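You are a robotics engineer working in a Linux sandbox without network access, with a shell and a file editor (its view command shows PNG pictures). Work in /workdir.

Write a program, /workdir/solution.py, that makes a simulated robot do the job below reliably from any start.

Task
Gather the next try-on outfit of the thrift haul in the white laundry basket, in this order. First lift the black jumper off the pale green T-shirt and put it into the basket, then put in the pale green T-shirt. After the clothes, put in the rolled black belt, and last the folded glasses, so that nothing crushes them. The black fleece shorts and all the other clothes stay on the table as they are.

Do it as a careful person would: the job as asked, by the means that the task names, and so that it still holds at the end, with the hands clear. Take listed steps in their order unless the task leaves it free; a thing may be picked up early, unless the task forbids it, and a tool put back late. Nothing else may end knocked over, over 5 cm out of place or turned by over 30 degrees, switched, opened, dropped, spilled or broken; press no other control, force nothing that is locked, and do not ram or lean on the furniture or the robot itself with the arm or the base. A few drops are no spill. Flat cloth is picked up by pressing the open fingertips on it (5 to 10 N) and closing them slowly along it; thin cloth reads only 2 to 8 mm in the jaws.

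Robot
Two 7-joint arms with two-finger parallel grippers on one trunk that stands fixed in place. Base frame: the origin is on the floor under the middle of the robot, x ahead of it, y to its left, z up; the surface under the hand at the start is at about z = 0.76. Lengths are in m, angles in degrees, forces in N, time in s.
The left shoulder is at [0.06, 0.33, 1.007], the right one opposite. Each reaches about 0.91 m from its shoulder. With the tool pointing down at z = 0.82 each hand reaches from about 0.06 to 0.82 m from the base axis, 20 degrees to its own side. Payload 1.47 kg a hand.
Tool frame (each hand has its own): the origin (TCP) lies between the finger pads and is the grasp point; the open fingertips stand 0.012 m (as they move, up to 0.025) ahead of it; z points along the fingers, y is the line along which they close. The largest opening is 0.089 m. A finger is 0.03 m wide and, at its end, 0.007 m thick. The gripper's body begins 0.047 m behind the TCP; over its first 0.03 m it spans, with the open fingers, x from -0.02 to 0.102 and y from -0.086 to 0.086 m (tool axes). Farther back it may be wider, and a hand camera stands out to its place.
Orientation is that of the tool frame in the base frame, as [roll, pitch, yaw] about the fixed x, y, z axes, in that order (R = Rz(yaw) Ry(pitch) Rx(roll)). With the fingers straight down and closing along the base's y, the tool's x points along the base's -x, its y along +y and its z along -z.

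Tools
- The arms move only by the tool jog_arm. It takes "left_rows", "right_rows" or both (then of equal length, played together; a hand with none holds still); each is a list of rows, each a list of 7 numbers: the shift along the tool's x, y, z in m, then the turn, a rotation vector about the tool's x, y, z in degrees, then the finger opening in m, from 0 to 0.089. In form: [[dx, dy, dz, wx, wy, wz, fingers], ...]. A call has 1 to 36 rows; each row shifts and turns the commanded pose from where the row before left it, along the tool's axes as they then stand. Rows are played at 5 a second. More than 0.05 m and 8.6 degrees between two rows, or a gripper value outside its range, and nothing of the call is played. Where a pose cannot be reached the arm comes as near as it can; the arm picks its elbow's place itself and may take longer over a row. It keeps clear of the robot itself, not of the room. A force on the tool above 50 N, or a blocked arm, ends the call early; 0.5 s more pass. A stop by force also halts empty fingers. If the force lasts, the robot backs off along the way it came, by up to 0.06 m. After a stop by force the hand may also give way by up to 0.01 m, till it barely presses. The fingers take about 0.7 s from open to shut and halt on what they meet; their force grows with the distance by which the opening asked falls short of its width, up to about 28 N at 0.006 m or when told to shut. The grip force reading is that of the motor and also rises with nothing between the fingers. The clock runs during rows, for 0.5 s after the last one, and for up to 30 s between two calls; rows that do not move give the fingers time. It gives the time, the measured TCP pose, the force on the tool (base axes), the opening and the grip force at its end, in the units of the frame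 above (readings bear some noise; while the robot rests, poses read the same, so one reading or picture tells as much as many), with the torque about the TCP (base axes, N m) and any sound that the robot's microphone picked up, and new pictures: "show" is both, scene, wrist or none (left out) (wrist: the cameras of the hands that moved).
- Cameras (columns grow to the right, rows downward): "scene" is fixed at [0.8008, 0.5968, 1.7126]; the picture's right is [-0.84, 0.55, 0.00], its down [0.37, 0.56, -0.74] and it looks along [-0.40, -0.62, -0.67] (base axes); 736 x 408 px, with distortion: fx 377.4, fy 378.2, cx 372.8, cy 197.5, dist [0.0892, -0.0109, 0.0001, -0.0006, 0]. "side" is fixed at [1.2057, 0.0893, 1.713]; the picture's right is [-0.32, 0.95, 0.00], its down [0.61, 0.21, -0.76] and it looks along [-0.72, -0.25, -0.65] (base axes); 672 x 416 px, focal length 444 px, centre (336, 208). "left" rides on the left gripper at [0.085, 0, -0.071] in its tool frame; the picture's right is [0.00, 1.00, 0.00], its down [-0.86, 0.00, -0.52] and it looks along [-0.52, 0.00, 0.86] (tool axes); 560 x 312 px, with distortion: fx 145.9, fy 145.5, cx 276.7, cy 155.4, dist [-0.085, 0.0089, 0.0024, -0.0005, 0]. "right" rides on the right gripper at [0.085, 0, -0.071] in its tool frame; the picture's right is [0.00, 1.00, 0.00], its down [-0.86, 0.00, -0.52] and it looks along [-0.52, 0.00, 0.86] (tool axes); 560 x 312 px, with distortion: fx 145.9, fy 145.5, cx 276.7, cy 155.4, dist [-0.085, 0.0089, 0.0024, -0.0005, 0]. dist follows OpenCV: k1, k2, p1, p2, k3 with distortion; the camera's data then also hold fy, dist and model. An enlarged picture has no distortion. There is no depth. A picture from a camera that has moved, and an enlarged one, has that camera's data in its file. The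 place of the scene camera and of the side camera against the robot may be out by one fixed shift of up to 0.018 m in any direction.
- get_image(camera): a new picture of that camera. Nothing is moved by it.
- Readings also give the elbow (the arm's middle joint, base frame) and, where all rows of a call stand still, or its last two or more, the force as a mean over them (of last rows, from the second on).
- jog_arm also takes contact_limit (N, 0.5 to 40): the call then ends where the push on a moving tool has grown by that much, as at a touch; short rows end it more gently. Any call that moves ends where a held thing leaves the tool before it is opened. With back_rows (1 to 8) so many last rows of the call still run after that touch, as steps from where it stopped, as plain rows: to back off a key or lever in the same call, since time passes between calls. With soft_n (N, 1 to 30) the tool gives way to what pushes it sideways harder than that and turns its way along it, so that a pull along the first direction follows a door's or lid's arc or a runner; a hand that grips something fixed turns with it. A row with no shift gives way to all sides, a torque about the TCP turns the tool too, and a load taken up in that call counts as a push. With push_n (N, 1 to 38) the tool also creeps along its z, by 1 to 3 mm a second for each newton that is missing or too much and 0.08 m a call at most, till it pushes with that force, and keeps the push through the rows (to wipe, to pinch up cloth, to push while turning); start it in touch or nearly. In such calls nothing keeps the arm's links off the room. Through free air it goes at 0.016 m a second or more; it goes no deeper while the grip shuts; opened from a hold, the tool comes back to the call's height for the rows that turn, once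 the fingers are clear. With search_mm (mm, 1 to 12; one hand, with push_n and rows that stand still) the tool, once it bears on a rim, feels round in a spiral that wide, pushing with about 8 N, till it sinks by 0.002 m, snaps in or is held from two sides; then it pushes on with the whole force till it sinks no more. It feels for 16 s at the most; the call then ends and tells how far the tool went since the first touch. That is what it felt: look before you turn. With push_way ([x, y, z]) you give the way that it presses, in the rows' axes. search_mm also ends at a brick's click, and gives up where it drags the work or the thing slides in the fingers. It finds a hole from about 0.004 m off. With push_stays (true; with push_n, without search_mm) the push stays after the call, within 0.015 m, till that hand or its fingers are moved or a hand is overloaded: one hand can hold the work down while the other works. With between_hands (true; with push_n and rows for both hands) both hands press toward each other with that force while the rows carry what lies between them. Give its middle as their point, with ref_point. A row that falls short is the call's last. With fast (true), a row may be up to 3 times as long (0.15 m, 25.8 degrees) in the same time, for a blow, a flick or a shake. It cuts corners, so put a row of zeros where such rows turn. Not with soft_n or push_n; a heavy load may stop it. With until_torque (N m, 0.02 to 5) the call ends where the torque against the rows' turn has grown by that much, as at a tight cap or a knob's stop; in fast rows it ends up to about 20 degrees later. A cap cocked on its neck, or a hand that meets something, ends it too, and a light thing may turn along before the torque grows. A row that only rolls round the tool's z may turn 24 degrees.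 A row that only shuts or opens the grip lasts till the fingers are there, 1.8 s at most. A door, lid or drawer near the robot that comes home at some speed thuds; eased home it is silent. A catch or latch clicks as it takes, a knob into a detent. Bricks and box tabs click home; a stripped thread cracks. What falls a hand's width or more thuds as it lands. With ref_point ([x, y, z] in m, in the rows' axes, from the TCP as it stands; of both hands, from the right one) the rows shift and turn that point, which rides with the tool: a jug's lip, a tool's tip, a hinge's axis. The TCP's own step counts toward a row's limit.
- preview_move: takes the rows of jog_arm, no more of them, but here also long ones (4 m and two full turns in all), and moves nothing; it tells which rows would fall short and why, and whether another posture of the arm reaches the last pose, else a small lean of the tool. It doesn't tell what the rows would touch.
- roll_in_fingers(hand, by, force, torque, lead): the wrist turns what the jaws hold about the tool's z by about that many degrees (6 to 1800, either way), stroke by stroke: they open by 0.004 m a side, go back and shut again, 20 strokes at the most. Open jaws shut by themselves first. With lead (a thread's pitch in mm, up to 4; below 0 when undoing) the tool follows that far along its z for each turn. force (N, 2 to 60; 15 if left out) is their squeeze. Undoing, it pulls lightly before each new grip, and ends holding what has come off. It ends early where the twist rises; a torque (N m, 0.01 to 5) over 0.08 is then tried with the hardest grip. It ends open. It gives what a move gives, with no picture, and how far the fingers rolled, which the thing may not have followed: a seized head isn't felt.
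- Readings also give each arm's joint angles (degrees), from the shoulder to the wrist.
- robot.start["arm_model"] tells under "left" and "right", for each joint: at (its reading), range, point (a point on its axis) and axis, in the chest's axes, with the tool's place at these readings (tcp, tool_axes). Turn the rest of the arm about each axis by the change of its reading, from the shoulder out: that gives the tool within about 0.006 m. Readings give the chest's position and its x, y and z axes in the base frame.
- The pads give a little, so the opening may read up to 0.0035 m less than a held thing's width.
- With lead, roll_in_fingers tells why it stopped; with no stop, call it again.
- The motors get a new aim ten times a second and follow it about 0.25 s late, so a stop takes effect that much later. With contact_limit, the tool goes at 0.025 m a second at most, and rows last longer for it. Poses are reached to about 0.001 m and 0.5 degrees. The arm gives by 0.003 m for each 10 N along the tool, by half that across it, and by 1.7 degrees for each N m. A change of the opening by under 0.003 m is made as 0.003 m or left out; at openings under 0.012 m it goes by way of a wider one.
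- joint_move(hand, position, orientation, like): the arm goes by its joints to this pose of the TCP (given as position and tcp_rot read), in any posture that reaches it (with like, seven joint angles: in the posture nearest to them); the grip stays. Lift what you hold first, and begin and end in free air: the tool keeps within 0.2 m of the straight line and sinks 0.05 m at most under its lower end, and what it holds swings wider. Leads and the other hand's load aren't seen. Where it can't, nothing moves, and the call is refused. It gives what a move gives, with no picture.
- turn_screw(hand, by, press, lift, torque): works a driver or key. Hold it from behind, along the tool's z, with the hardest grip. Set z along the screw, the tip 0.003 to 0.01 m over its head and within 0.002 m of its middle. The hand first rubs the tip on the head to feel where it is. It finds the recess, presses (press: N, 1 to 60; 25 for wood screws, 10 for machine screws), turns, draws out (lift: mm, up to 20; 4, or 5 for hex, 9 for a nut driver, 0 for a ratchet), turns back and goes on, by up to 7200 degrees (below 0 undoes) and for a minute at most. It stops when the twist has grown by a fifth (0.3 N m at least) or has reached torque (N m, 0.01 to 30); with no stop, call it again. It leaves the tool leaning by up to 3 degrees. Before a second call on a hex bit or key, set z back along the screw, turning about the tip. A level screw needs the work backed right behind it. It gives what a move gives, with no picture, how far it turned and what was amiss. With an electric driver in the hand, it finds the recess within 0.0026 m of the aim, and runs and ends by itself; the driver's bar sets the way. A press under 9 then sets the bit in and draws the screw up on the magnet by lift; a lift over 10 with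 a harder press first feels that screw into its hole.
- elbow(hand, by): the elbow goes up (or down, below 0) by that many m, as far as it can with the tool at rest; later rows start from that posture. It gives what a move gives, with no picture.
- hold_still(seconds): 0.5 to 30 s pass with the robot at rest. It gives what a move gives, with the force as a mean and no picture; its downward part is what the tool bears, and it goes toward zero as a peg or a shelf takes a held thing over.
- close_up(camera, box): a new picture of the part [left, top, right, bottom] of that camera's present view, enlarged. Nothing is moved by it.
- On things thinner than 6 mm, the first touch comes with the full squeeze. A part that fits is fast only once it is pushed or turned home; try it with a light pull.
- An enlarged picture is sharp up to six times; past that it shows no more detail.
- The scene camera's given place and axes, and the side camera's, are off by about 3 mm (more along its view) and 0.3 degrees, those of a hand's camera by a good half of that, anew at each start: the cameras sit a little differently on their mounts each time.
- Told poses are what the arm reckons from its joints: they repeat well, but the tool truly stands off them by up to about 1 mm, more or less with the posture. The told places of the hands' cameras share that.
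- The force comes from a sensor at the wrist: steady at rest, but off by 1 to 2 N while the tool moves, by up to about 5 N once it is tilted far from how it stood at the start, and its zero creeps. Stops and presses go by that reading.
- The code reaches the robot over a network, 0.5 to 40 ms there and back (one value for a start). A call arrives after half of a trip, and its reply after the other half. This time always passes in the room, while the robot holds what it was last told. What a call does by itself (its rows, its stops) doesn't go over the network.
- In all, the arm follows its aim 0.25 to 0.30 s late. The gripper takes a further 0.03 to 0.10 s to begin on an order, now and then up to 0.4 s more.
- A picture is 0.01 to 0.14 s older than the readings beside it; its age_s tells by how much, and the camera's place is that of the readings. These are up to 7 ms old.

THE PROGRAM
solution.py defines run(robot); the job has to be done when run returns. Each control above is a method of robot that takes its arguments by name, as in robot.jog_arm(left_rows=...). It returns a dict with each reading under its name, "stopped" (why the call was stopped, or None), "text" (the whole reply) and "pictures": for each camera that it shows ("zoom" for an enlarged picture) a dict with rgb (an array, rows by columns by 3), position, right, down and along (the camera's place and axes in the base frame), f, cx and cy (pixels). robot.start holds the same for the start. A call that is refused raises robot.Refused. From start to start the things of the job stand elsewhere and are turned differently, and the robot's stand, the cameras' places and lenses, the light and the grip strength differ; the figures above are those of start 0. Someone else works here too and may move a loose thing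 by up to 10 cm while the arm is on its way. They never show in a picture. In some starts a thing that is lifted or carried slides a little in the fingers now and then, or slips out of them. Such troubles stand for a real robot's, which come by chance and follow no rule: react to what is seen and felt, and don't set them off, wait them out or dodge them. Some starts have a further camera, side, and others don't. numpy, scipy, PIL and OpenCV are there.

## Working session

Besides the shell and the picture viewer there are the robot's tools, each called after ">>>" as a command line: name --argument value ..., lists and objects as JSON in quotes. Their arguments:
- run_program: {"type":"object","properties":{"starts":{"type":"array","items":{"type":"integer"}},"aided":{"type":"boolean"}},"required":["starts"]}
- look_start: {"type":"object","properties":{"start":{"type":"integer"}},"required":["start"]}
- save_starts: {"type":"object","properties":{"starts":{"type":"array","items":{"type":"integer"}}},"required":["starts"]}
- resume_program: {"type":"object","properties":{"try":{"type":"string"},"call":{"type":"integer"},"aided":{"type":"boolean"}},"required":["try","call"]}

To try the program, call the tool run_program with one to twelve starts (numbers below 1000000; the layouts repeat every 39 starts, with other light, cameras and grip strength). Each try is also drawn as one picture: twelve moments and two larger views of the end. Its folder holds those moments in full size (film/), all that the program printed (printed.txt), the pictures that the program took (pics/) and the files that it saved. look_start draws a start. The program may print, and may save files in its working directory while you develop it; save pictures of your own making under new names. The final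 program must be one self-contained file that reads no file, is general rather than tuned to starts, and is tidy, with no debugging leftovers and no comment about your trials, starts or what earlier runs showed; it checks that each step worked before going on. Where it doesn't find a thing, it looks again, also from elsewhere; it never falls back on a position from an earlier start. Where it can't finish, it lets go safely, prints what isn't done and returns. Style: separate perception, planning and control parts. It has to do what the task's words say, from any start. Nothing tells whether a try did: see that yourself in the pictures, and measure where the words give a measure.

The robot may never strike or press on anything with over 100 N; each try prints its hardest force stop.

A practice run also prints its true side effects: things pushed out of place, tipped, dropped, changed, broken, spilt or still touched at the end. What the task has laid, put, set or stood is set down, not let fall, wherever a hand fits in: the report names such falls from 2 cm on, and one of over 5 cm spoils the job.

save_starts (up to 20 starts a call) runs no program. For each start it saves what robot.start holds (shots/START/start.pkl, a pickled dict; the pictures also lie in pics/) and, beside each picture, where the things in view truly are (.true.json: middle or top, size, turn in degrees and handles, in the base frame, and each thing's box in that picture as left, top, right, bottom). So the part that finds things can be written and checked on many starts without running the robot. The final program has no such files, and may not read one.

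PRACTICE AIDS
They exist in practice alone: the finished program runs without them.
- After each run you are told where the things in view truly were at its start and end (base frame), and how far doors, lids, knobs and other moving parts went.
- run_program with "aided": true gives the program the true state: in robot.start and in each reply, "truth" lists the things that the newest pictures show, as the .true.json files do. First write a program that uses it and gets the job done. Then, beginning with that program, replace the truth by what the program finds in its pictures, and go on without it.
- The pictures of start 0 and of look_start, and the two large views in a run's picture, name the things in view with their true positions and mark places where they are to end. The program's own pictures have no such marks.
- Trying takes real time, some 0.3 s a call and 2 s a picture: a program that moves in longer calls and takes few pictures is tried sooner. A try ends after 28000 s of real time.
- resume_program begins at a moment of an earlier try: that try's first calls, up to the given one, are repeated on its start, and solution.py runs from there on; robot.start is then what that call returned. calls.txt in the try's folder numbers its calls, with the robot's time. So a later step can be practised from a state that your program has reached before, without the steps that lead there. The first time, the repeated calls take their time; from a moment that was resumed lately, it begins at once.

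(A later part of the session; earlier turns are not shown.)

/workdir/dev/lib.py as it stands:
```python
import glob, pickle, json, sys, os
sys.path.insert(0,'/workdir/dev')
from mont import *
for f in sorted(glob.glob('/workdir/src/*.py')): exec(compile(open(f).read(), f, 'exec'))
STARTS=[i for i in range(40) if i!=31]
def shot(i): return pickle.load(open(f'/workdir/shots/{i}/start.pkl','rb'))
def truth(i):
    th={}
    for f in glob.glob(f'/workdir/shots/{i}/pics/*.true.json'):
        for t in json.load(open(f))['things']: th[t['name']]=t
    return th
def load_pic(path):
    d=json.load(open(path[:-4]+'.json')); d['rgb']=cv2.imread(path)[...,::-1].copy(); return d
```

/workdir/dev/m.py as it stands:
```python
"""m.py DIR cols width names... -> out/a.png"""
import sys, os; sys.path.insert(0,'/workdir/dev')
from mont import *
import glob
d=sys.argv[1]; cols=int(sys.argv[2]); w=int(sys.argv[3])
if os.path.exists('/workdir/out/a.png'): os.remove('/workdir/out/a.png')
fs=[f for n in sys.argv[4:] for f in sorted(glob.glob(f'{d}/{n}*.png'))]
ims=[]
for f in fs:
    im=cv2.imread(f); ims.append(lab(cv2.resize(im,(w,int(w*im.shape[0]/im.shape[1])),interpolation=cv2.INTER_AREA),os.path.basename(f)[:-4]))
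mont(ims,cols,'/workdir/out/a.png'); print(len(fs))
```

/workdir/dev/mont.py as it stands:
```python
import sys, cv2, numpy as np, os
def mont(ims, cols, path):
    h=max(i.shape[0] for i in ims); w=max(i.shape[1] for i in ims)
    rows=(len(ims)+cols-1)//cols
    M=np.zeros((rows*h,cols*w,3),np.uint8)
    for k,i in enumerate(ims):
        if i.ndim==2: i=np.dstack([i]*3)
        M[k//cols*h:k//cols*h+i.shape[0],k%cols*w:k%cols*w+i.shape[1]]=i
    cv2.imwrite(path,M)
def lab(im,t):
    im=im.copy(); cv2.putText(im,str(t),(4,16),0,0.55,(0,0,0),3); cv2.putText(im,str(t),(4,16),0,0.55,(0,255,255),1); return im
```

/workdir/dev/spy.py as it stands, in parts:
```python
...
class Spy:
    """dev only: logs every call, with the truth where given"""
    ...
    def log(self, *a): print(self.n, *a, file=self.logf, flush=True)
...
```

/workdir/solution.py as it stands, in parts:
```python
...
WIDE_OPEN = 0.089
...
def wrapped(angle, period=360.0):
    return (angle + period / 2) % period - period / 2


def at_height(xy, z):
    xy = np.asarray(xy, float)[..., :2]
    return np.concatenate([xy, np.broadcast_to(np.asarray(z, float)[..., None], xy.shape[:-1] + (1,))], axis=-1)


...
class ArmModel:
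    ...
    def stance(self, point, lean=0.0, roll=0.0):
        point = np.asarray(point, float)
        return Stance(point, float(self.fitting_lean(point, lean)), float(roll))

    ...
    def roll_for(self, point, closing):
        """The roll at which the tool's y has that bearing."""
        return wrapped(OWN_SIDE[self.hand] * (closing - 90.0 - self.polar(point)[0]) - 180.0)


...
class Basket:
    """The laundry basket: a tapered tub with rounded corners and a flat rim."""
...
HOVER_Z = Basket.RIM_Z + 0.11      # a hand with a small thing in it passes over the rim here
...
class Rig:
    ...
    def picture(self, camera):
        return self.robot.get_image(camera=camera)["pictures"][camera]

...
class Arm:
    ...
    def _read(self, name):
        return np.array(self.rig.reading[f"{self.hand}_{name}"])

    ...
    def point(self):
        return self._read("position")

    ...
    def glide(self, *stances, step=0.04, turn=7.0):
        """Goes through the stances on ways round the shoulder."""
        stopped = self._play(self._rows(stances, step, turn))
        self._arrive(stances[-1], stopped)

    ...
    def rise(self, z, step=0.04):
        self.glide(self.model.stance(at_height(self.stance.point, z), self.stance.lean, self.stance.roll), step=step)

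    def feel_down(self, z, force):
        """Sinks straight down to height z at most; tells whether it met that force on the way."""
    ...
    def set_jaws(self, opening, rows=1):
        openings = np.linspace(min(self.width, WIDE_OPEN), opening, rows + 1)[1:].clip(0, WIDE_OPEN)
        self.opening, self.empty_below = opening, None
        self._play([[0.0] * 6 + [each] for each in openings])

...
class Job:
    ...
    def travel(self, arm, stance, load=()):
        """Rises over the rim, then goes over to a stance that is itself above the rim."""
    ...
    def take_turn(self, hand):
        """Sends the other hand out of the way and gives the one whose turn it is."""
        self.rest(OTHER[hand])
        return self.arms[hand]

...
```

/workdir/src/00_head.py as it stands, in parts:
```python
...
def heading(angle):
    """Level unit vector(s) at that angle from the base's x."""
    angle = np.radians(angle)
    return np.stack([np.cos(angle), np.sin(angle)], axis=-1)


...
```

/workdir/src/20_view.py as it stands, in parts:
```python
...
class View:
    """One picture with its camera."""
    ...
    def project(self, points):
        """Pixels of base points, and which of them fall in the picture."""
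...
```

```bash
cd /workdir && for s in 0 22; do echo == $s; grep -v "^.* black jumper Plan\|pale green T-shirt Plan" runs/007_start$s/log.txt | cut -c1-330 | sed -n '14,60p'; done; ls runs/007_start0 runs/007_start0/pics | head -120 | tr '\n' ' '
```

```text
== 0
49 {'name': 'pale green T-shirt', 'centre': [0.403, -0.269, 0.853], 'corners': [[0.282, -0.173, 0.859], [0.43, -0.466, 0.861], [0.494, -0.431, 0.862], [0.449, -0.125, 0.799]], 'top_z': 0.916, 'own_corners': [[0.302, -0.248, 0.815], [0.434, -0.238, 0.817], [0.408, -0.429, 0.888], [0.383, -0.422, 0.887]], 'lies_open': 0.26, 'neck'
54 rolled belt {'name': 'rolled belt', 'centre': [0.33, 0.101, 0.779], 'size': [0.124, 0.086, 0.038], 'yaw': 90.0, 'tilt': 1, 'foot_top_z': [0.759, 0.798]} right Stance(point=array([0.30102223, 0.07323543, 0.79      ]), lean=0.0, roll=np.float64(-45.8615794401876)) Stance(point=array([ 0.467176  , -0.46842221,  0.802     ]), lea
60 touched right t 102.6 [0.302, 0.074, 0.818] lean 0 roll -46 w 0.0521 F 0.3 g 0.0 sw [-1.1, 0.4]
61 TROUBLE the right jaws shut to 0.000 m
66 rolled belt {'name': 'rolled belt', 'centre': [0.308, 0.095, 0.779], 'size': [0.124, 0.086, 0.038], 'yaw': 91.0, 'tilt': 1, 'foot_top_z': [0.759, 0.798]} right Stance(point=array([0.27937127, 0.06723847, 0.79      ]), lean=0.0, roll=np.float64(-43.90224539862413)) Stance(point=array([ 0.467176  , -0.46842221,  0.802     ]), l
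72 TROUBLE the right jaws shut to 0.000 m
77 rolled belt {'name': 'rolled belt', 'centre': [0.34, 0.009, 0.779], 'size': [0.124, 0.086, 0.038], 'yaw': 90.0, 'tilt': 1, 'foot_top_z': [0.759, 0.798]} left Stance(point=array([ 0.31102223, -0.00323543,  0.79      ]), lean=0.0, roll=np.float64(128.00549503216791)) Stance(point=array([ 0.34814413, -0.31396699,  0.802     ]), 
83 touched left t 132.2 [0.312, -0.005, 0.819] lean 0 roll 128 w 0.0521 F 0.3 g 0.1 sw [7.6, -1.0]
84 TROUBLE the left jaws shut to 0.000 m
89 folded glasses {'name': 'folded glasses', 'centre': [0.373, 0.366, 0.781], 'size': [0.138, 0.05, 0.041], 'yaw': 166.0, 'tilt': 0, 'foot_top_z': [0.76, 0.801]} left Stance(point=array([0.373, 0.366, 0.79 ]), lean=0.0, roll=np.float64(-20.535963903559036)) Stance(point=array([ 0.37712191, -0.30620242,  0.802     ]), lean=np.flo
95 gripped left t 149.2 [0.374, 0.366, 0.79] lean 0 roll -21 w 0.0456 F 3.5 g 26.9 sw [-1.3, -0.6]
96 up left t 150.5 [0.374, 0.366, 0.84] lean 0 roll -21 w 0.042 F 0.0 g 27.0 sw [-1.4, -0.5]
99 over left t 155.8 [0.378, -0.305, 1.141] lean 23 roll -21 w 0.042 F 0.5 g 27.2 sw [1.7, -1.3]
102 down left t 161.8 [0.376, -0.308, 0.894] lean 0 roll -21 w 0.042 F 1.4 g 27.2 sw [2.8, -2.5]
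105 free left t 164.9 [0.377, -0.308, 0.954] lean 6 roll -21 w 0.0748 F 0.5 g 0.1 sw [3.2, -2.4]
107 {'name': 'folded glasses', 'centre': [0.379, -0.305, 0.892], 'size': [0.138, 0.05, 0.041], 'yaw': 96.0, 'tilt': 8, 'foot_top_z': [0.861, 0.923]}
== 22
49 {'name': 'pale green T-shirt', 'centre': [0.432, -0.28, 0.88], 'corners': [[0.337, -0.192, 0.84], [0.359, -0.398, 0.835], [0.537, -0.397, 0.846], [0.523, -0.203, 0.854]], 'top_z': 0.956, 'own_corners': [[0.332, -0.208, 0.822], [0.373, -0.22, 0.87], [0.428, -0.435, 0.859], [0.425, -0.431, 0.867]], 'lies_open': 0.22, 'neck': [0
54 rolled belt {'name': 'rolled belt', 'centre': [0.395, -0.019, 0.779], 'size': [0.124, 0.086, 0.038], 'yaw': -88.0, 'tilt': 1, 'foot_top_z': [0.759, 0.798]} right Stance(point=array([0.39430201, 0.03098782, 0.79      ]), lean=0.0, roll=np.float64(47.1994485030159)) Stance(point=array([ 0.4475911 , -0.47413901,  0.802     ]), l
60 touched right t 102.8 [0.394, 0.031, 0.819] lean 0 roll 47 w 0.0521 F 0.7 g 0.6 sw [1.1, -0.5]
61 TROUBLE the right jaws shut to 0.000 m
66 rolled belt {'name': 'rolled belt', 'centre': [0.397, -0.004, 0.779], 'size': [0.124, 0.086, 0.038], 'yaw': -87.0, 'tilt': 1, 'foot_top_z': [0.759, 0.798]} right Stance(point=array([0.39595328, 0.04597259, 0.79      ]), lean=0.0, roll=np.float64(48.21916420956882)) Stance(point=array([ 0.4475911 , -0.47413901,  0.802     ]), 
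71 touched right t 115.1 [0.397, 0.047, 0.819] lean 0 roll 48 w 0.0517 F 1.3 g 0.1 sw [1.2, -0.5]
72 TROUBLE the right jaws shut to 0.000 m
77 rolled belt {'name': 'rolled belt', 'centre': [0.338, 0.036, 0.779], 'size': [0.124, 0.086, 0.038], 'yaw': -92.0, 'tilt': 1, 'foot_top_z': [0.759, 0.798]} right Stance(point=array([0.31271723, 0.07098782, 0.79      ]), lean=0.0, roll=np.float64(-2.2151250435292695)) Stance(point=array([ 0.41326742, -0.49907663,  0.802     ]),
82 touched right t 127.6 [0.312, 0.071, 0.819] lean 0 roll -2 w 0.0517 F 1.3 g 0.0 sw [11.2, -3.8]
83 TROUBLE the right jaws shut to 0.000 m
88 folded glasses {'name': 'folded glasses', 'centre': [0.468, 0.428, 0.781], 'size': [0.138, 0.05, 0.041], 'yaw': 10.0, 'tilt': 0, 'foot_top_z': [0.76, 0.801]} left Stance(point=array([0.468, 0.428, 0.79 ]), lean=0.0, roll=np.float64(-3.485687124348658)) Stance(point=array([0.457, 0.092, 0.79 ]), lean=np.float64(0.0), roll=np.f
95 gripped left t 145.7 [0.469, 0.428, 0.792] lean 0 roll -3 w 0.0452 F 3.7 g 24.5 sw [-3.1, 1.7]
96 up left t 147.1 [0.467, 0.428, 0.84] lean 0 roll -3 w 0.0399 F -0.8 g 25.7 sw [-3.5, -0.1]
99 over left t 151.6 [0.457, 0.092, 1.14] lean 0 roll 78 w 0.0399 F -0.4 g 26.0 sw [8.6, 0.4]
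102 down left t 156.1 [0.458, 0.094, 0.799] lean 0 roll 78 w 0.0399 F 0.5 g 25.9 sw [8.7, -4.1]
105 free left t 158.9 [0.458, 0.094, 0.859] lean 0 roll 78 w 0.0749 F -0.3 g 0.1 sw [9.3, -2.0]
107 {'name': 'folded glasses', 'centre': [0.454, 0.097, 0.781], 'size': [0.138, 0.05, 0.041], 'yaw': 47.0, 'tilt': 0, 'foot_top_z': [0.76, 0.801]}
109 folded glasses {'name': 'folded glasses', 'centre': [0.454, 0.097, 0.781], 'size': [0.138, 0.05, 0.041], 'yaw': 47.0, 'tilt': 0, 'foot_top_z': [0.76, 0.801]} right Stance(point=array([0.454, 0.097, 0.79 ]), lean=0.0, roll=np.float64(0.3030329143432482)) Stance(point=array([ 0.41326742, -0.49907663,  0.802     ]), lean=np.flo
116 gripped right t 174.8 [0.455, 0.098, 0.793] lean 0 roll 0 w 0.0445 F 4.5 g 25.3 sw [2.2, -1.8]
117 up right t 176.7 [0.453, 0.097, 0.84] lean 0 roll 0 w 0.0399 F 0.0 g 26.1 sw [2.8, -1.3]
120 over right t 181.2 [0.413, -0.499, 1.14] lean 0 roll 0 w 0.0399 F -0.4 g 25.7 sw [-0.9, -0.3]
123 down right t 190.3 [0.415, -0.498, 0.801] lean 0 roll 0 w 0.0399 F 0.4 g 25.6 sw [-2.2, 0.2]
126 free right t 193.0 [0.414, -0.498, 0.861] lean 0 roll 0 w 0.0749 F 0.1 g 0.1 sw [-2.4, -0.4]
128 {'name': 'folded glasses', 'centre': [0.417, -0.493, 0.785], 'size': [0.138, 0.05, 0.041], 'yaw': -26.0, 'tilt': 0, 'foot_top_z': [0.764, 0.805]}
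runs/007_start0: calls.jsonl calls.txt film film.png log.txt pics printed.txt solution.py  runs/007_start0/pics: 000_left.json 000_left.png 000_right.json 000_right.png 000_scene.json 000_scene.png 000_side.json 000_side.png 002_right.json 002_right.png 006_left.json 006_left.png 007_zoom.json 007_zoom.png 018_right.json 018_right.png 019_scene.json 019_scene.png 021_scene.json 021_scene.png 027_scene.json 027_scene.png 031_left.json 031_left.png 034_left.json 034_left.png 035_zoom.json 035_zoom.png 046_right.json 046_right.png 047_scene.json 047_scene.png 049_scene.json 049_scene.png 055_scene.json 055_scene.png 059_left.json 059_left.png 062_left.json 062_left.png 063_zoom.json 063_zoom.png 064_left.json 064_left.png 065_scene.json 065_scene.png 070_zoom.json 070_zoom.png 077_right.json 077_right.png 078_left.json 078_left.png 079_scene.json 079_scene.png 082_zoom.json 082_zoom.png 089_right.json 089_right.png 090_left.json 090_left.png 091_scene.json 091_scene.png 096_zoom.json 096_zoom.png 103_left.json 103_left.png 104_left.json 104_left.png 105_scene.json 105_scene.png 108_zoom.json 108_zoom.png 114_left.json 114_left.png 118_left.json 118_left.png 121_scene.json 121_scene.png 124_left.json 124_left.png 127_left.json 127_left.png 128_zoom.json 128_zoom.png 
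```

```bash
cd /workdir && cat > /tmp/t.py <<'EOF'
import sys; sys.path.insert(0,'/workdir/dev')
from lib import *
def ortho(v, c, half, z, res=0.0005):
    n=int(2*half/res)
    g=(np.arange(n)-n/2)*res
    X,Y=np.meshgrid(-g,-g,indexing='ij')
    P=np.stack([X+c[0],Y+c[1],np.full_like(X,z)],-1)
    px,ins=v.project(P)
    im=cv2.remap(v.rgb,px[...,0].astype('f4'),px[...,1].astype('f4'),cv2.INTER_LINEAR)
    return im
ims=[]
for s,names,cs,yaws in [(0,['070','082','096'],[(.33,.101),(.308,.095),(.34,.009)],[90,91,90]),(22,None,[(.395,-.019),(.397,-.004),(.338,.036)],[-88,-87,-92])]:
    fs=sorted(glob.glob(f'runs/007_start{s}/pics/*_zoom.png'))
    print(fs)
    for f,c,yaw in zip(fs[3:6],cs,yaws):
        v=View(load_pic(f)); im=ortho(v,c,.09,.798)[...,::-1].copy()
        im=(255*(im/255.)**.6).astype('u1')
        def P(p): return (int(180-(p[1]-c[1])/.0005),int(180-(p[0]-c[0])/.0005))
        cv2.circle(im,P(c),3,(0,0,255),-1); q=np.array(c)-.02*heading(yaw); cv2.circle(im,P(q),3,(0,255,0),-1)
        cv2.line(im,P(c),P(np.array(c)+.062*heading(yaw)),(0,0,255),1)
        ims.append(lab(im,f'{s} {os.path.basename(f)}'))
mont(ims,3,'out/a.png')
EOF
python /tmp/t.py
```

```text
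['runs/007_start0/pics/007_zoom.png', 'runs/007_start0/pics/035_zoom.png', 'runs/007_start0/pics/063_zoom.png', 'runs/007_start0/pics/070_zoom.png', 'runs/007_start0/pics/082_zoom.png', 'runs/007_start0/pics/096_zoom.png', 'runs/007_start0/pics/108_zoom.png', 'runs/007_start0/pics/128_zoom.png']
['runs/007_start22/pics/007_zoom.png', 'runs/007_start22/pics/035_zoom.png', 'runs/007_start22/pics/063_zoom.png', 'runs/007_start22/pics/070_zoom.png', 'runs/007_start22/pics/083_zoom.png', 'runs/007_start22/pics/095_zoom.png', 'runs/007_start22/pics/109_zoom.png', 'runs/007_start22/pics/131_zoom.png', 'runs/007_start22/pics/151_zoom.png']
```

View /workdir/out/a.png

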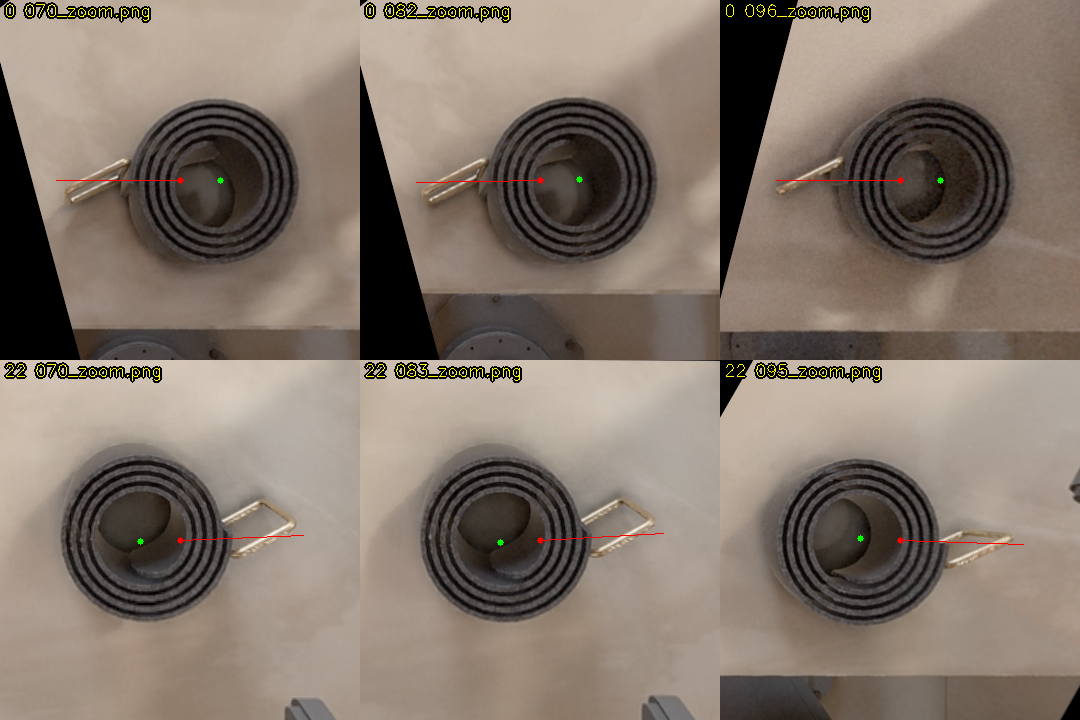

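```bash
cd /workdir && cat > /tmp/t.py <<'EOF'
import json,sys
for s,lo,hi in [(0,55,87),(22,55,86)]:
    print('==',s)
    for l in open(f'runs/007_start{s}/calls.jsonl'):
        d=json.loads(l)
        if lo<=d['n']<=hi:
            b=[t for t in d.get('truth',[]) if 'belt' in t['name']]
            h='right' if d['right_position'][2]<d['left_position'][2] else 'left'
            print(d['n'],d['tool'],d['clock'],h[0],d[h+'_position'],d[h+'_wrist_force'],d[h+'_ft_torque'],d[h+'_opening'],(b[0]['centre'],b[0]['yaw']) if b else '', (d['stopped'] or '')[:20])
EOF
python /tmp/t.py; grep -h "rolled belt\|TROUBLE\|touched" runs/007_start{17,38}/log.txt | cut -c1-200; cat runs/007_start0/printed.txt
```

```text
== 0
55 joint_move 95.8 l [0.2418, 0.5356, 1.3262] [0.3, 0.9, 0.3] [-0.11, 0.08, -0.04] 0.0888 ([0.33, 0.101, 0.779], 90.0) 
56 joint_move 97.9 r [0.2994, 0.0746, 1.1393] [-0.1, 0.5, -0.5] [-0.04, -0.03, 0.01] 0.0888 ([0.33, 0.101, 0.779], 90.0) 
57 jog_arm 99.7 r [0.3019, 0.073, 0.9209] [-0.5, -0.1, 0.2] [0.02, -0.07, 0.0] 0.0888 ([0.33, 0.101, 0.779], 90.0) 
54 rolled belt {'name': 'rolled belt', 'centre': [0.293, 0.15, 0.779], 'size': [0.124, 0.086, 0.038], 'yaw': 86.0, 'tilt': 1, 'foot_top_z': [0.759, 0.798]} right Stance(point=array([0.31758563, 0.1150
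60 touched right t 105.7 [0.317, 0.115, 0.819] lean 0 roll -0 w 0.052 F 0.6 g 0.3 sw [0.1, -0.2]
61 TROUBLE the right jaws shut to 0.000 m
66 rolled belt {'name': 'rolled belt', 'centre': [0.311, 0.1, 0.779], 'size': [0.124, 0.086, 0.038], 'yaw': 85.0, 'tilt': 1, 'foot_top_z': [0.759, 0.798]} right Stance(point=array([0.28027911, 0.08784
71 touched right t 117.9 [0.28, 0.088, 0.818] lean 0 roll -13 w 0.052 F 1.3 g 0.1 sw [2.3, -1.0]
72 TROUBLE the right jaws shut to 0.000 m
77 rolled belt {'name': 'rolled belt', 'centre': [0.291, 0.109, 0.779], 'size': [0.124, 0.086, 0.038], 'yaw': 89.0, 'tilt': 1, 'foot_top_z': [0.759, 0.798]} right Stance(point=array([0.26167318, 0.081
82 touched right t 129.6 [0.262, 0.081, 0.818] lean 0 roll -41 w 0.052 F 0.7 g 0.4 sw [1.4, -0.5]
83 TROUBLE the right jaws shut to 0.000 m
56 rolled belt {'name': 'rolled belt', 'centre': [0.472, -0.011, 0.779], 'size': [0.124, 0.086, 0.038], 'yaw': -176.0, 'tilt': 1, 'foot_top_z': [0.759, 0.798]} right Stance(point=array([ 0.50695128, -
62 touched right t 121.7 [0.507, -0.035, 0.819] lean 0 roll 3 w 0.052 F 1.1 g 0.5 sw [1.9, -0.8]
63 TROUBLE the right jaws shut to 0.000 m
68 rolled belt {'name': 'rolled belt', 'centre': [0.476, -0.015, 0.779], 'size': [0.124, 0.086, 0.038], 'yaw': -176.0, 'tilt': 1, 'foot_top_z': [0.759, 0.798]} right Stance(point=array([ 0.51095128, -
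73 touched right t 134.0 [0.511, -0.039, 0.819] lean 0 roll 3 w 0.052 F 0.6 g 0.4 sw [0.8, 0.1]
74 TROUBLE the right jaws shut to 0.000 m
79 rolled belt {'name': 'rolled belt', 'centre': [0.471, 0.0, 0.779], 'size': [0.124, 0.086, 0.038], 'yaw': -178.0, 'tilt': 1, 'foot_top_z': [0.759, 0.798]} right Stance(point=array([ 0.50598782, -0.0
84 touched right t 145.7 [0.506, -0.027, 0.819] lean 0 roll 4 w 0.0516 F 1.6 g 0.0 sw [0.8, -0.2]
85 TROUBLE the right jaws shut to 0.000 mTraceback (most recent call last):
  File "/tmp/t.py", line 8, in <module>
    h='right' if d['right_position'][2]<d['left_position'][2] else 'left'
                 ~^^^^^^^^^^^^^^^^^^
KeyError: 'right_position'
```

```bash
cd /workdir && cat > /tmp/t.py <<'EOF'
import json,sys
for s,lo,hi in [(0,58,87),(22,66,80)]:
    print('==',s)
    for l in open(f'runs/007_start{s}/calls.jsonl'):
        d=json.loads(l)
        if lo<=d['n']<=hi:
            b=[t for t in d.get('truth',[]) if 'belt' in t['name']]
            bb=(b[0]['centre'],b[0]['yaw']) if b else ''
            if 'right_position' not in d: print(d['n'],d['tool'],bb); continue
            h='right' if d['right_position'][2]<d['left_position'][2] else 'left'
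            print(d['n'],d['tool'],d['clock'],h[0],d[h+'_position'],d[h+'_wrist_force'],d[h+'_ft_torque'],d[h+'_opening'],bb, (d['stopped'] or '')[:20])
EOF
python /tmp/t.py
```

```text
== 0
58 close_up ([0.33, 0.101, 0.779], 90.0)
59 jog_arm 100.9 r [0.3012, 0.0733, 0.8353] [0.1, 0.2, 0.4] [-0.01, 0.0, -0.01] 0.0521 ([0.33, 0.101, 0.779], 90.0) 
60 jog_arm 102.6 r [0.3017, 0.0738, 0.8178] [-0.1, 0.2, 0.3] [-0.02, -0.03, 0.0] 0.0521 ([0.33, 0.101, 0.779], 90.0) stopped in row 6 (ri
61 jog_arm 103.9 r [0.3021, 0.0743, 0.8199] [-0.1, -0.6, 4.4] [0.02, -0.02, 0.0] 0.0 ([0.308, 0.095, 0.779], 91.0) 
62 jog_arm 105.7 r [0.3019, 0.074, 0.8194] [-0.2, 0.1, 0.2] [-0.01, -0.05, 0.0] 0.0884 ([0.308, 0.095, 0.779], 91.0) 
63 jog_arm 108.1 r [0.3029, 0.0741, 1.1382] [-0.3, -0.1, -0.2] [0.01, -0.05, -0.01] 0.0884 ([0.308, 0.095, 0.779], 91.0) 
64 get_image ([0.308, 0.095, 0.779], 91.0)
65 get_image ([0.308, 0.095, 0.779], 91.0)
66 get_image ([0.308, 0.095, 0.779], 91.0)
67 joint_move 109.3 r [0.2787, 0.0674, 1.14] [0.1, 0.1, -0.1] [-0.02, 0.0, 0.0] 0.0884 ([0.308, 0.095, 0.779], 91.0) 
68 jog_arm 111.0 r [0.2796, 0.0671, 0.9199] [-0.4, -0.1, 0.1] [0.0, -0.07, -0.01] 0.0884 ([0.308, 0.095, 0.779], 91.0) 
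69 close_up ([0.308, 0.095, 0.779], 91.0)
70 jog_arm 112.2 r [0.2796, 0.0673, 0.8347] [-0.3, 0.0, 0.1] [-0.01, -0.05, -0.01] 0.0517 ([0.327, 0.045, 0.779], 91.0) 
71 jog_arm 114.6 r [0.2803, 0.0682, 0.79] [-0.1, 0.1, 0.2] [-0.02, -0.01, 0.0] 0.0517 ([0.339, 0.009, 0.779], 91.0) 
72 jog_arm 116.3 r [0.2802, 0.0681, 0.7899] [0.0, 0.1, 0.2] [-0.01, -0.01, -0.01] 0.0 ([0.339, 0.009, 0.779], 91.0) 
73 jog_arm 117.7 r [0.2802, 0.0681, 0.7899] [-0.2, 0.1, 0.2] [-0.03, -0.03, 0.0] 0.0888 ([0.34, 0.009, 0.779], 90.0) 
74 jog_arm 120.1 r [0.2803, 0.0666, 1.1404] [-0.3, 0.2, -0.4] [-0.03, -0.06, -0.01] 0.0888 ([0.34, 0.009, 0.779], 90.0) 
75 get_image ([0.34, 0.009, 0.779], 90.0)
76 get_image ([0.34, 0.009, 0.779], 90.0)
77 get_image ([0.34, 0.009, 0.779], 90.0)
78 joint_move 123.2 l [0.2421, 0.5353, 1.3257] [0.1, 0.6, 0.2] [-0.08, 0.04, -0.03] 0.0888 ([0.34, 0.009, 0.779], 90.0) 
79 joint_move 127.5 l [0.3116, -0.0031, 1.1398] [0.0, 0.3, 0.4] [-0.05, 0.0, -0.01] 0.0888 ([0.34, 0.009, 0.779], 90.0) 
80 jog_arm 129.3 l [0.3103, -0.0027, 0.9198] [-0.2, 0.8, 0.2] [-0.12, -0.02, 0.0] 0.0888 ([0.34, 0.009, 0.779], 90.0) 
81 close_up ([0.34, 0.009, 0.779], 90.0)
82 jog_arm 130.5 l [0.3112, -0.0032, 0.8358] [-0.1, 0.4, 0.8] [-0.08, -0.01, 0.0] 0.0521 ([0.34, 0.009, 0.779], 90.0) 
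83 jog_arm 132.2 l [0.3116, -0.0046, 0.819] [0.0, 0.7, 0.3] [-0.11, 0.0, 0.0] 0.0521 ([0.34, 0.009, 0.779], 90.0) stopped in row 6 (le
84 jog_arm 133.9 l [0.3111, -0.0043, 0.821] [-0.3, 0.5, 5.2] [0.02, 0.0, -0.02] 0.0 ([0.327, 0.012, 0.779], 89.0) 
85 jog_arm 135.7 l [0.3117, -0.0045, 0.8206] [0.0, 0.3, 0.4] [-0.06, 0.0, 0.0] 0.0884 ([0.328, 0.012, 0.779], 89.0) 
86 jog_arm 138.1 l [0.3104, -0.0031, 1.1376] [-0.2, 0.4, 0.0] [-0.07, -0.03, -0.01] 0.0884 ([0.328, 0.012, 0.779], 89.0) 
87 get_image ([0.328, 0.012, 0.779], 89.0)
== 22
66 get_image ([0.397, -0.004, 0.779], -87.0)
67 joint_move 110.2 r [0.3959, 0.0468, 1.1407] [0.1, 0.0, 0.1] [0.0, 0.0, -0.02] 0.0889 ([0.397, -0.004, 0.779], -87.0) 
68 jog_arm 112.2 r [0.3964, 0.0463, 0.9193] [0.3, -0.2, -0.2] [0.02, 0.04, -0.01] 0.0889 ([0.397, -0.004, 0.779], -87.0) 
69 close_up ([0.397, -0.004, 0.779], -87.0)
70 jog_arm 113.3 r [0.3963, 0.0465, 0.8358] [0.1, -0.3, 0.1] [0.06, 0.01, -0.01] 0.0517 ([0.358, 0.029, 0.779], -88.0) 
71 jog_arm 115.1 r [0.3966, 0.047, 0.8189] [0.0, -0.9, 1.3] [0.05, 0.0, 0.0] 0.0517 ([0.339, 0.044, 0.779], -91.0) stopped in row 6 (ri
72 jog_arm 116.7 r [0.3968, 0.0468, 0.8206] [0.1, -0.9, 4.9] [0.04, 0.07, -0.01] 0.0 ([0.337, 0.025, 0.779], -94.0) 
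73 jog_arm 118.6 r [0.3972, 0.0472, 0.8202] [0.3, -0.2, 0.3] [0.02, 0.04, -0.02] 0.0885 ([0.338, 0.036, 0.779], -92.0) 
74 jog_arm 121.0 r [0.3958, 0.0466, 1.1379] [0.2, 0.0, 0.1] [-0.01, 0.02, -0.01] 0.0885 ([0.338, 0.036, 0.779], -92.0) 
75 get_image ([0.338, 0.036, 0.779], -92.0)
76 get_image ([0.338, 0.036, 0.779], -92.0)
77 get_image ([0.338, 0.036, 0.779], -92.0)
78 joint_move 123.1 r [0.312, 0.0715, 1.1404] [-0.1, -0.1, 0.2] [0.01, -0.02, -0.01] 0.0885 ([0.338, 0.036, 0.779], -92.0) 
79 jog_arm 124.8 r [0.3126, 0.0713, 0.92] [-0.1, 0.0, -0.1] [0.01, -0.03, -0.02] 0.0885 ([0.338, 0.036, 0.779], -92.0) 
80 close_up ([0.338, 0.036, 0.779], -92.0)
```

```bash
cd /workdir
cat > dev/exp_belt.py <<'EOF'

def run(robot):
    spy = Spy(robot); job = Job(spy); log = spy.log
    b = spy.truth['laundry basket']; job.planner.basket = Basket(np.array(b['centre'][:2]), b['yaw'])
    arm = job.take_turn('left'); m = arm.model
    for rel, off in [(90, 0), (60, 0), (120, 0), (40, 0), (140, 0), (90, 0.022)]:
        job.rig.picture('scene'); job.rig.picture('left')
        t = spy.truth['rolled belt']; c = np.array(t['centre'][:2]) - (0.017 + off) * heading(t['yaw'])
        p = at_height(c, 0.86); roll = wrapped(m.roll_for(p, t['yaw'] + rel), 180.)
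        if arm.point[2] > 1: job.travel(arm, m.stance(at_height(p, HOVER_Z), 0, roll))
        arm.glide(m.stance(p, 0, roll)); arm.glide(m.stance(at_height(p, .825), 0, roll))
        job.rig.picture('left')
        hit = arm.feel_down(0.783, 3.0); z = arm.point[2]
        t1 = spy.truth['rolled belt']
        if hit and z > 0.80:
            log(rel, off, 'HIT', z, arm.point - p, t['centre'], t1['centre'], t1['yaw']); arm.rise(0.86); continue
        arm.set_jaws(0.0, 2); w = arm.width; f = arm._read('wrist_force')
        arm.rise(0.86, step=.015); job.rig.picture('left'); t2 = spy.truth['rolled belt']
        log(rel, off, 'z', z, hit, 'w', w, f, 'up', arm.width, arm._read('wrist_force'), arm._read('ft_torque'), t['centre'], t['yaw'], t1['centre'], t2)
        arm.glide(m.stance(at_height(p, z + .012), 0, roll), step=.02); arm.feel_down(0.775, 2.5); log('  down', arm.point[2])
        arm.set_jaws(WIDE_OPEN, 2); arm.rise(0.86, step=.015)
EOF
cat src/*.py dev/spy.py dev/exp_belt.py > solution.py
```

```text
(no output)
```

>>> run_program --starts '[0,17,22]' --aided true

```text
start 0: the program ran to its end; ended at 66 s after 62 calls; force stops 0; side effects: none; picture: runs/008_start0/film.png
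truly, at the start (base frame, m): black jumper middle [0.657, 0.122, 0.787], its own corners (two of the hem, then the upper outer ends) [[0.67, 0.183, 0.787], [0.651, 0.198, 0.788], [0.475, 0.215, 0.775], [0.867, 0.196, 0.767]], the middle of its top edge [0.676, 0.229, 0.789], 37% lying open; laundry basket middle [0.44, -0.367, 0.895], turned 105.0 degrees; pale green T-shirt middle [0.609, 0.18, 0.769], its own corners (two of the hem, then the upper outer ends) [[0.762, 0.118, 0.762], [0.766, 0.123, 0.763], [0.708, 0.113, 0.764], [0.705, 0.111, 0.766]], the middle of its top edge [0.725, 0.322, 0.781], 33% lying open; rolled belt middle [0.33, 0.101, 0.779], turned 90.0 degrees; folded glasses middle [0.373, 0.366, 0.781], turned 166.0 degrees
truly, at the end (base frame, m): black jumper middle [0.657, 0.122, 0.787], its own corners (two of the hem, then the upper outer ends) [[0.67, 0.183, 0.787], [0.651, 0.198, 0.788], [0.475, 0.215, 0.775], [0.867, 0.196, 0.767]], the middle of its top edge [0.676, 0.229, 0.789], 37% lying open; laundry basket middle [0.44, -0.367, 0.895], turned 105.0 degrees; pale green T-shirt middle [0.609, 0.18, 0.769], its own corners (two of the hem, then the upper outer ends) [[0.762, 0.118, 0.762], [0.766, 0.123, 0.763], [0.708, 0.113, 0.764], [0.705, 0.111, 0.766]], the middle of its top edge [0.725, 0.322, 0.781], 33% lying open; rolled belt middle [0.332, 0.1, 0.779], turned 91.0 degrees; folded glasses middle [0.373, 0.366, 0.781], turned 166.0 degrees

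start 17: the program ran to its end; ended at 76 s after 68 calls; force stops 0; side effects: none; picture: runs/008_start17/film.png
truly, at the start (base frame, m): black jumper middle [0.607, 0.172, 0.787], its own corners (two of the hem, then the upper outer ends) [[0.62, 0.233, 0.787], [0.601, 0.248, 0.788], [0.425, 0.265, 0.775], [0.817, 0.245, 0.767]], the middle of its top edge [0.626, 0.279, 0.789], 37% lying open; laundry basket middle [0.438, -0.268, 0.895], turned -173.0 degrees; pale green T-shirt middle [0.559, 0.23, 0.769], its own corners (two of the hem, then the upper outer ends) [[0.712, 0.168, 0.762], [0.716, 0.172, 0.763], [0.658, 0.163, 0.764], [0.655, 0.16, 0.766]], the middle of its top edge [0.675, 0.372, 0.781], 33% lying open; rolled belt middle [0.293, 0.15, 0.779], turned 86.0 degrees; folded glasses middle [0.253, 0.354, 0.781], turned -116.0 degrees
truly, at the end (base frame, m): black jumper middle [0.607, 0.172, 0.787], its own corners (two of the hem, then the upper outer ends) [[0.62, 0.233, 0.787], [0.601, 0.248, 0.788], [0.425, 0.265, 0.775], [0.817, 0.245, 0.767]], the middle of its top edge [0.626, 0.279, 0.789], 37% lying open; laundry basket middle [0.438, -0.268, 0.895], turned -173.0 degrees; pale green T-shirt middle [0.559, 0.23, 0.769], its own corners (two of the hem, then the upper outer ends) [[0.712, 0.168, 0.762], [0.716, 0.172, 0.763], [0.658, 0.163, 0.764], [0.655, 0.16, 0.766]], the middle of its top edge [0.675, 0.372, 0.781], 33% lying open; rolled belt middle [0.293, 0.149, 0.779], turned 85.0 degrees; folded glasses middle [0.253, 0.354, 0.781], turned -116.0 degrees

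start 22: the program ran to its end; ended at 76 s after 68 calls; force stops 0; side effects: none; picture: runs/008_start22/film.png
truly, at the start (base frame, m): black jumper middle [0.657, 0.172, 0.787], its own corners (two of the hem, then the upper outer ends) [[0.67, 0.233, 0.787], [0.651, 0.248, 0.788], [0.475, 0.265, 0.775], [0.867, 0.246, 0.767]], the middle of its top edge [0.676, 0.279, 0.789], 37% lying open; laundry basket middle [0.425, -0.425, 0.895], turned -99.0 degrees; pale green T-shirt middle [0.609, 0.23, 0.769], its own corners (two of the hem, then the upper outer ends) [[0.762, 0.168, 0.762], [0.766, 0.173, 0.763], [0.708, 0.163, 0.764], [0.705, 0.161, 0.766]], the middle of its top edge [0.725, 0.372, 0.781], 33% lying open; rolled belt middle [0.395, -0.019, 0.779], turned -88.0 degrees; folded glasses middle [0.468, 0.428, 0.781], turned 10.0 degrees
truly, at the end (base frame, m): black jumper middle [0.657, 0.172, 0.787], its own corners (two of the hem, then the upper outer ends) [[0.67, 0.233, 0.787], [0.651, 0.248, 0.788], [0.475, 0.265, 0.775], [0.867, 0.246, 0.767]], the middle of its top edge [0.676, 0.279, 0.789], 37% lying open; laundry basket middle [0.425, -0.425, 0.895], turned -99.0 degrees; pale green T-shirt middle [0.609, 0.23, 0.769], its own corners (two of the hem, then the upper outer ends) [[0.762, 0.168, 0.762], [0.766, 0.173, 0.763], [0.708, 0.163, 0.764], [0.705, 0.161, 0.766]], the middle of its top edge [0.725, 0.372, 0.781], 33% lying open; rolled belt middle [0.395, -0.021, 0.779], turned -87.0 degrees; folded glasses middle [0.468, 0.428, 0.781], turned 10.0 degrees
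```

```bash
cd /workdir && for s in 0 17 22; do echo == $s; cut -c1-330 runs/008_start$s/log.txt; done
```

```text
== 0
11 90 0 z 0.7826 False w 0.0857 [-0.1  0.4  0.4] up 0.0857 [ 0.2  0.  -1.7] [-0.01  0.04 -0.01] [0.33, 0.101, 0.779] 90.0 [0.33, 0.101, 0.779] {'name': 'rolled belt', 'centre': [0.33, 0.101, 0.856], 'size': [0.124, 0.086, 0.038], 'yaw': 91.0, 'tilt': 1, 'foot_top_z': [0.836, 0.876]}
13   down 0.7825
24 60 0 z 0.7825 False w 0.088 [-0.3  0.   0.3] up 0.088 [ 0.1  0.2 -1.6] [-0.04  0.02 -0.01] [0.33, 0.101, 0.779] 90.0 [0.33, 0.101, 0.779] {'name': 'rolled belt', 'centre': [0.33, 0.101, 0.856], 'size': [0.124, 0.086, 0.038], 'yaw': 90.0, 'tilt': 1, 'foot_top_z': [0.836, 0.876]}
26   down 0.7826
34 120 0 HIT 0.8076 [ 0.0004 -0.0006 -0.0524] [0.33, 0.101, 0.779] [0.331, 0.1, 0.779] 91.0
41 40 0 HIT 0.8087 [ 0.00070331 -0.00060259 -0.0513    ] [0.331, 0.1, 0.779] [0.331, 0.1, 0.779] 90.0
48 140 0 HIT 0.8077 [-0.0007 -0.0001 -0.0523] [0.331, 0.1, 0.779] [0.331, 0.1, 0.779] 91.0
58 90 0.022 z 0.7841 False w 0.0857 [-0.5  0.8  2.8] up 0.0857 [ 0.   0.1 -1.7] [-0.06  0.01 -0.01] [0.331, 0.1, 0.779] 91.0 [0.331, 0.1, 0.779] {'name': 'rolled belt', 'centre': [0.332, 0.101, 0.854], 'size': [0.124, 0.086, 0.038], 'yaw': 90.0, 'tilt': 1, 'foot_top_z': [0.834, 0.874]}
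60   down 0.7845
== 17
11 90 0 z 0.7833 False w 0.0857 [ 0.  -0.1  0.2] up 0.0857 [ 0.1  0.1 -1.5] [-0.01  0.    0.  ] [0.293, 0.15, 0.779] 86.0 [0.293, 0.15, 0.779] {'name': 'rolled belt', 'centre': [0.293, 0.151, 0.855], 'size': [0.124, 0.086, 0.038], 'yaw': 86.0, 'tilt': 1, 'foot_top_z': [0.835, 0.875]}
13   down 0.7835
24 60 0 z 0.7832 False w 0.088 [ 0.2 -0.1  0.2] up 0.088 [-0.1  0.1 -1.7] [-0.01  0.    0.01] [0.293, 0.15, 0.779] 86.0 [0.293, 0.15, 0.779] {'name': 'rolled belt', 'centre': [0.293, 0.15, 0.856], 'size': [0.124, 0.086, 0.038], 'yaw': 86.0, 'tilt': 1, 'foot_top_z': [0.836, 0.875]}
26   down 0.7834
37 120 0 z 0.7834 False w 0.088 [ 0.  -0.2  0.3] up 0.088 [ 0.   0.  -1.8] [0.01 0.   0.  ] [0.293, 0.15, 0.779] 86.0 [0.293, 0.15, 0.779] {'name': 'rolled belt', 'centre': [0.292, 0.15, 0.855], 'size': [0.124, 0.086, 0.038], 'yaw': 86.0, 'tilt': 1, 'foot_top_z': [0.835, 0.875]}
39   down 0.7841
47 40 0 HIT 0.8079 [-1.41399463e-05  5.85888544e-05 -5.21000000e-02] [0.293, 0.149, 0.779] [0.293, 0.149, 0.779] 86.0
54 140 0 HIT 0.8081 [ 1.08586005e-03 -4.14111456e-05 -5.19000000e-02] [0.293, 0.149, 0.779] [0.293, 0.149, 0.779] 86.0
64 90 0.022 z 0.7827 False w 0.0857 [-0.1  0.   0.1] up 0.0857 [ 0.1 -0.1 -1.8] [-0.03  0.02  0.  ] [0.293, 0.149, 0.779] 86.0 [0.293, 0.149, 0.779] {'name': 'rolled belt', 'centre': [0.293, 0.149, 0.855], 'size': [0.124, 0.086, 0.038], 'yaw': 86.0, 'tilt': 1, 'foot_top_z': [0.836, 0.875]}
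66   down 0.7824
== 22
11 90 0 z 0.7826 False w 0.0855 [0.  0.  0.2] up 0.0855 [ 0.2  0.1 -1.8] [ 0.    0.01 -0.01] [0.395, -0.019, 0.779] -88.0 [0.395, -0.019, 0.779] {'name': 'rolled belt', 'centre': [0.396, -0.02, 0.856], 'size': [0.124, 0.086, 0.038], 'yaw': -88.0, 'tilt': 1, 'foot_top_z': [0.836, 0.876]}
13   down 0.7827
24 60 0 z 0.7824 False w 0.0882 [0.1 0.  0.2] up 0.0882 [ 0.1  0.1 -1.7] [-0.01  0.   -0.01] [0.395, -0.02, 0.779] -88.0 [0.395, -0.02, 0.779] {'name': 'rolled belt', 'centre': [0.396, -0.02, 0.856], 'size': [0.124, 0.086, 0.038], 'yaw': -89.0, 'tilt': 1, 'foot_top_z': [0.836, 0.876]}
26   down 0.7826
37 120 0 z 0.7837 False w 0.0882 [0.2 0.  0.1] up 0.0882 [ 0.1  0.1 -1.8] [-0.01  0.01 -0.01] [0.395, -0.02, 0.779] -88.0 [0.395, -0.02, 0.779] {'name': 'rolled belt', 'centre': [0.395, -0.02, 0.855], 'size': [0.124, 0.086, 0.038], 'yaw': -88.0, 'tilt': 1, 'foot_top_z': [0.835, 0.875]}
39   down 0.7837
47 40 0 HIT 0.8073 [ 0.00089329  0.00041036 -0.0527    ] [0.395, -0.02, 0.779] [0.395, -0.02, 0.779] -88.0
54 140 0 HIT 0.8077 [-0.00010671  0.00121036 -0.0523    ] [0.395, -0.02, 0.779] [0.395, -0.019, 0.779] -88.0
64 90 0.022 z 0.7832 False w 0.0855 [ 0.  -0.1  0. ] up 0.0855 [ 0.2  0.  -1.6] [0.05 0.02 0.  ] [0.395, -0.019, 0.779] -88.0 [0.395, -0.019, 0.779] {'name': 'rolled belt', 'centre': [0.395, -0.018, 0.856], 'size': [0.124, 0.086, 0.038], 'yaw': -87.0, 'tilt': 1, 'foot_top_z': [0.835, 0.876]}
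66   down 0.7828
```

```bash
cd /workdir && ls runs/008_start0/pics | grep png | tr '\n' ' '; python dev/m.py runs/008_start0/pics 2 560 00[4-9]_left 01[0-9]_left 05[0-9]_left
```

```text
000_left.png 000_right.png 000_scene.png 000_side.png 002_scene.png 003_left.png 008_left.png 013_left.png 019_scene.png 020_left.png 023_left.png 028_left.png 034_scene.png 035_left.png 038_left.png 042_scene.png 043_left.png 046_left.png 050_scene.png 051_left.png 054_left.png 058_scene.png 059_left.png 062_left.png 067_left.png 5
```

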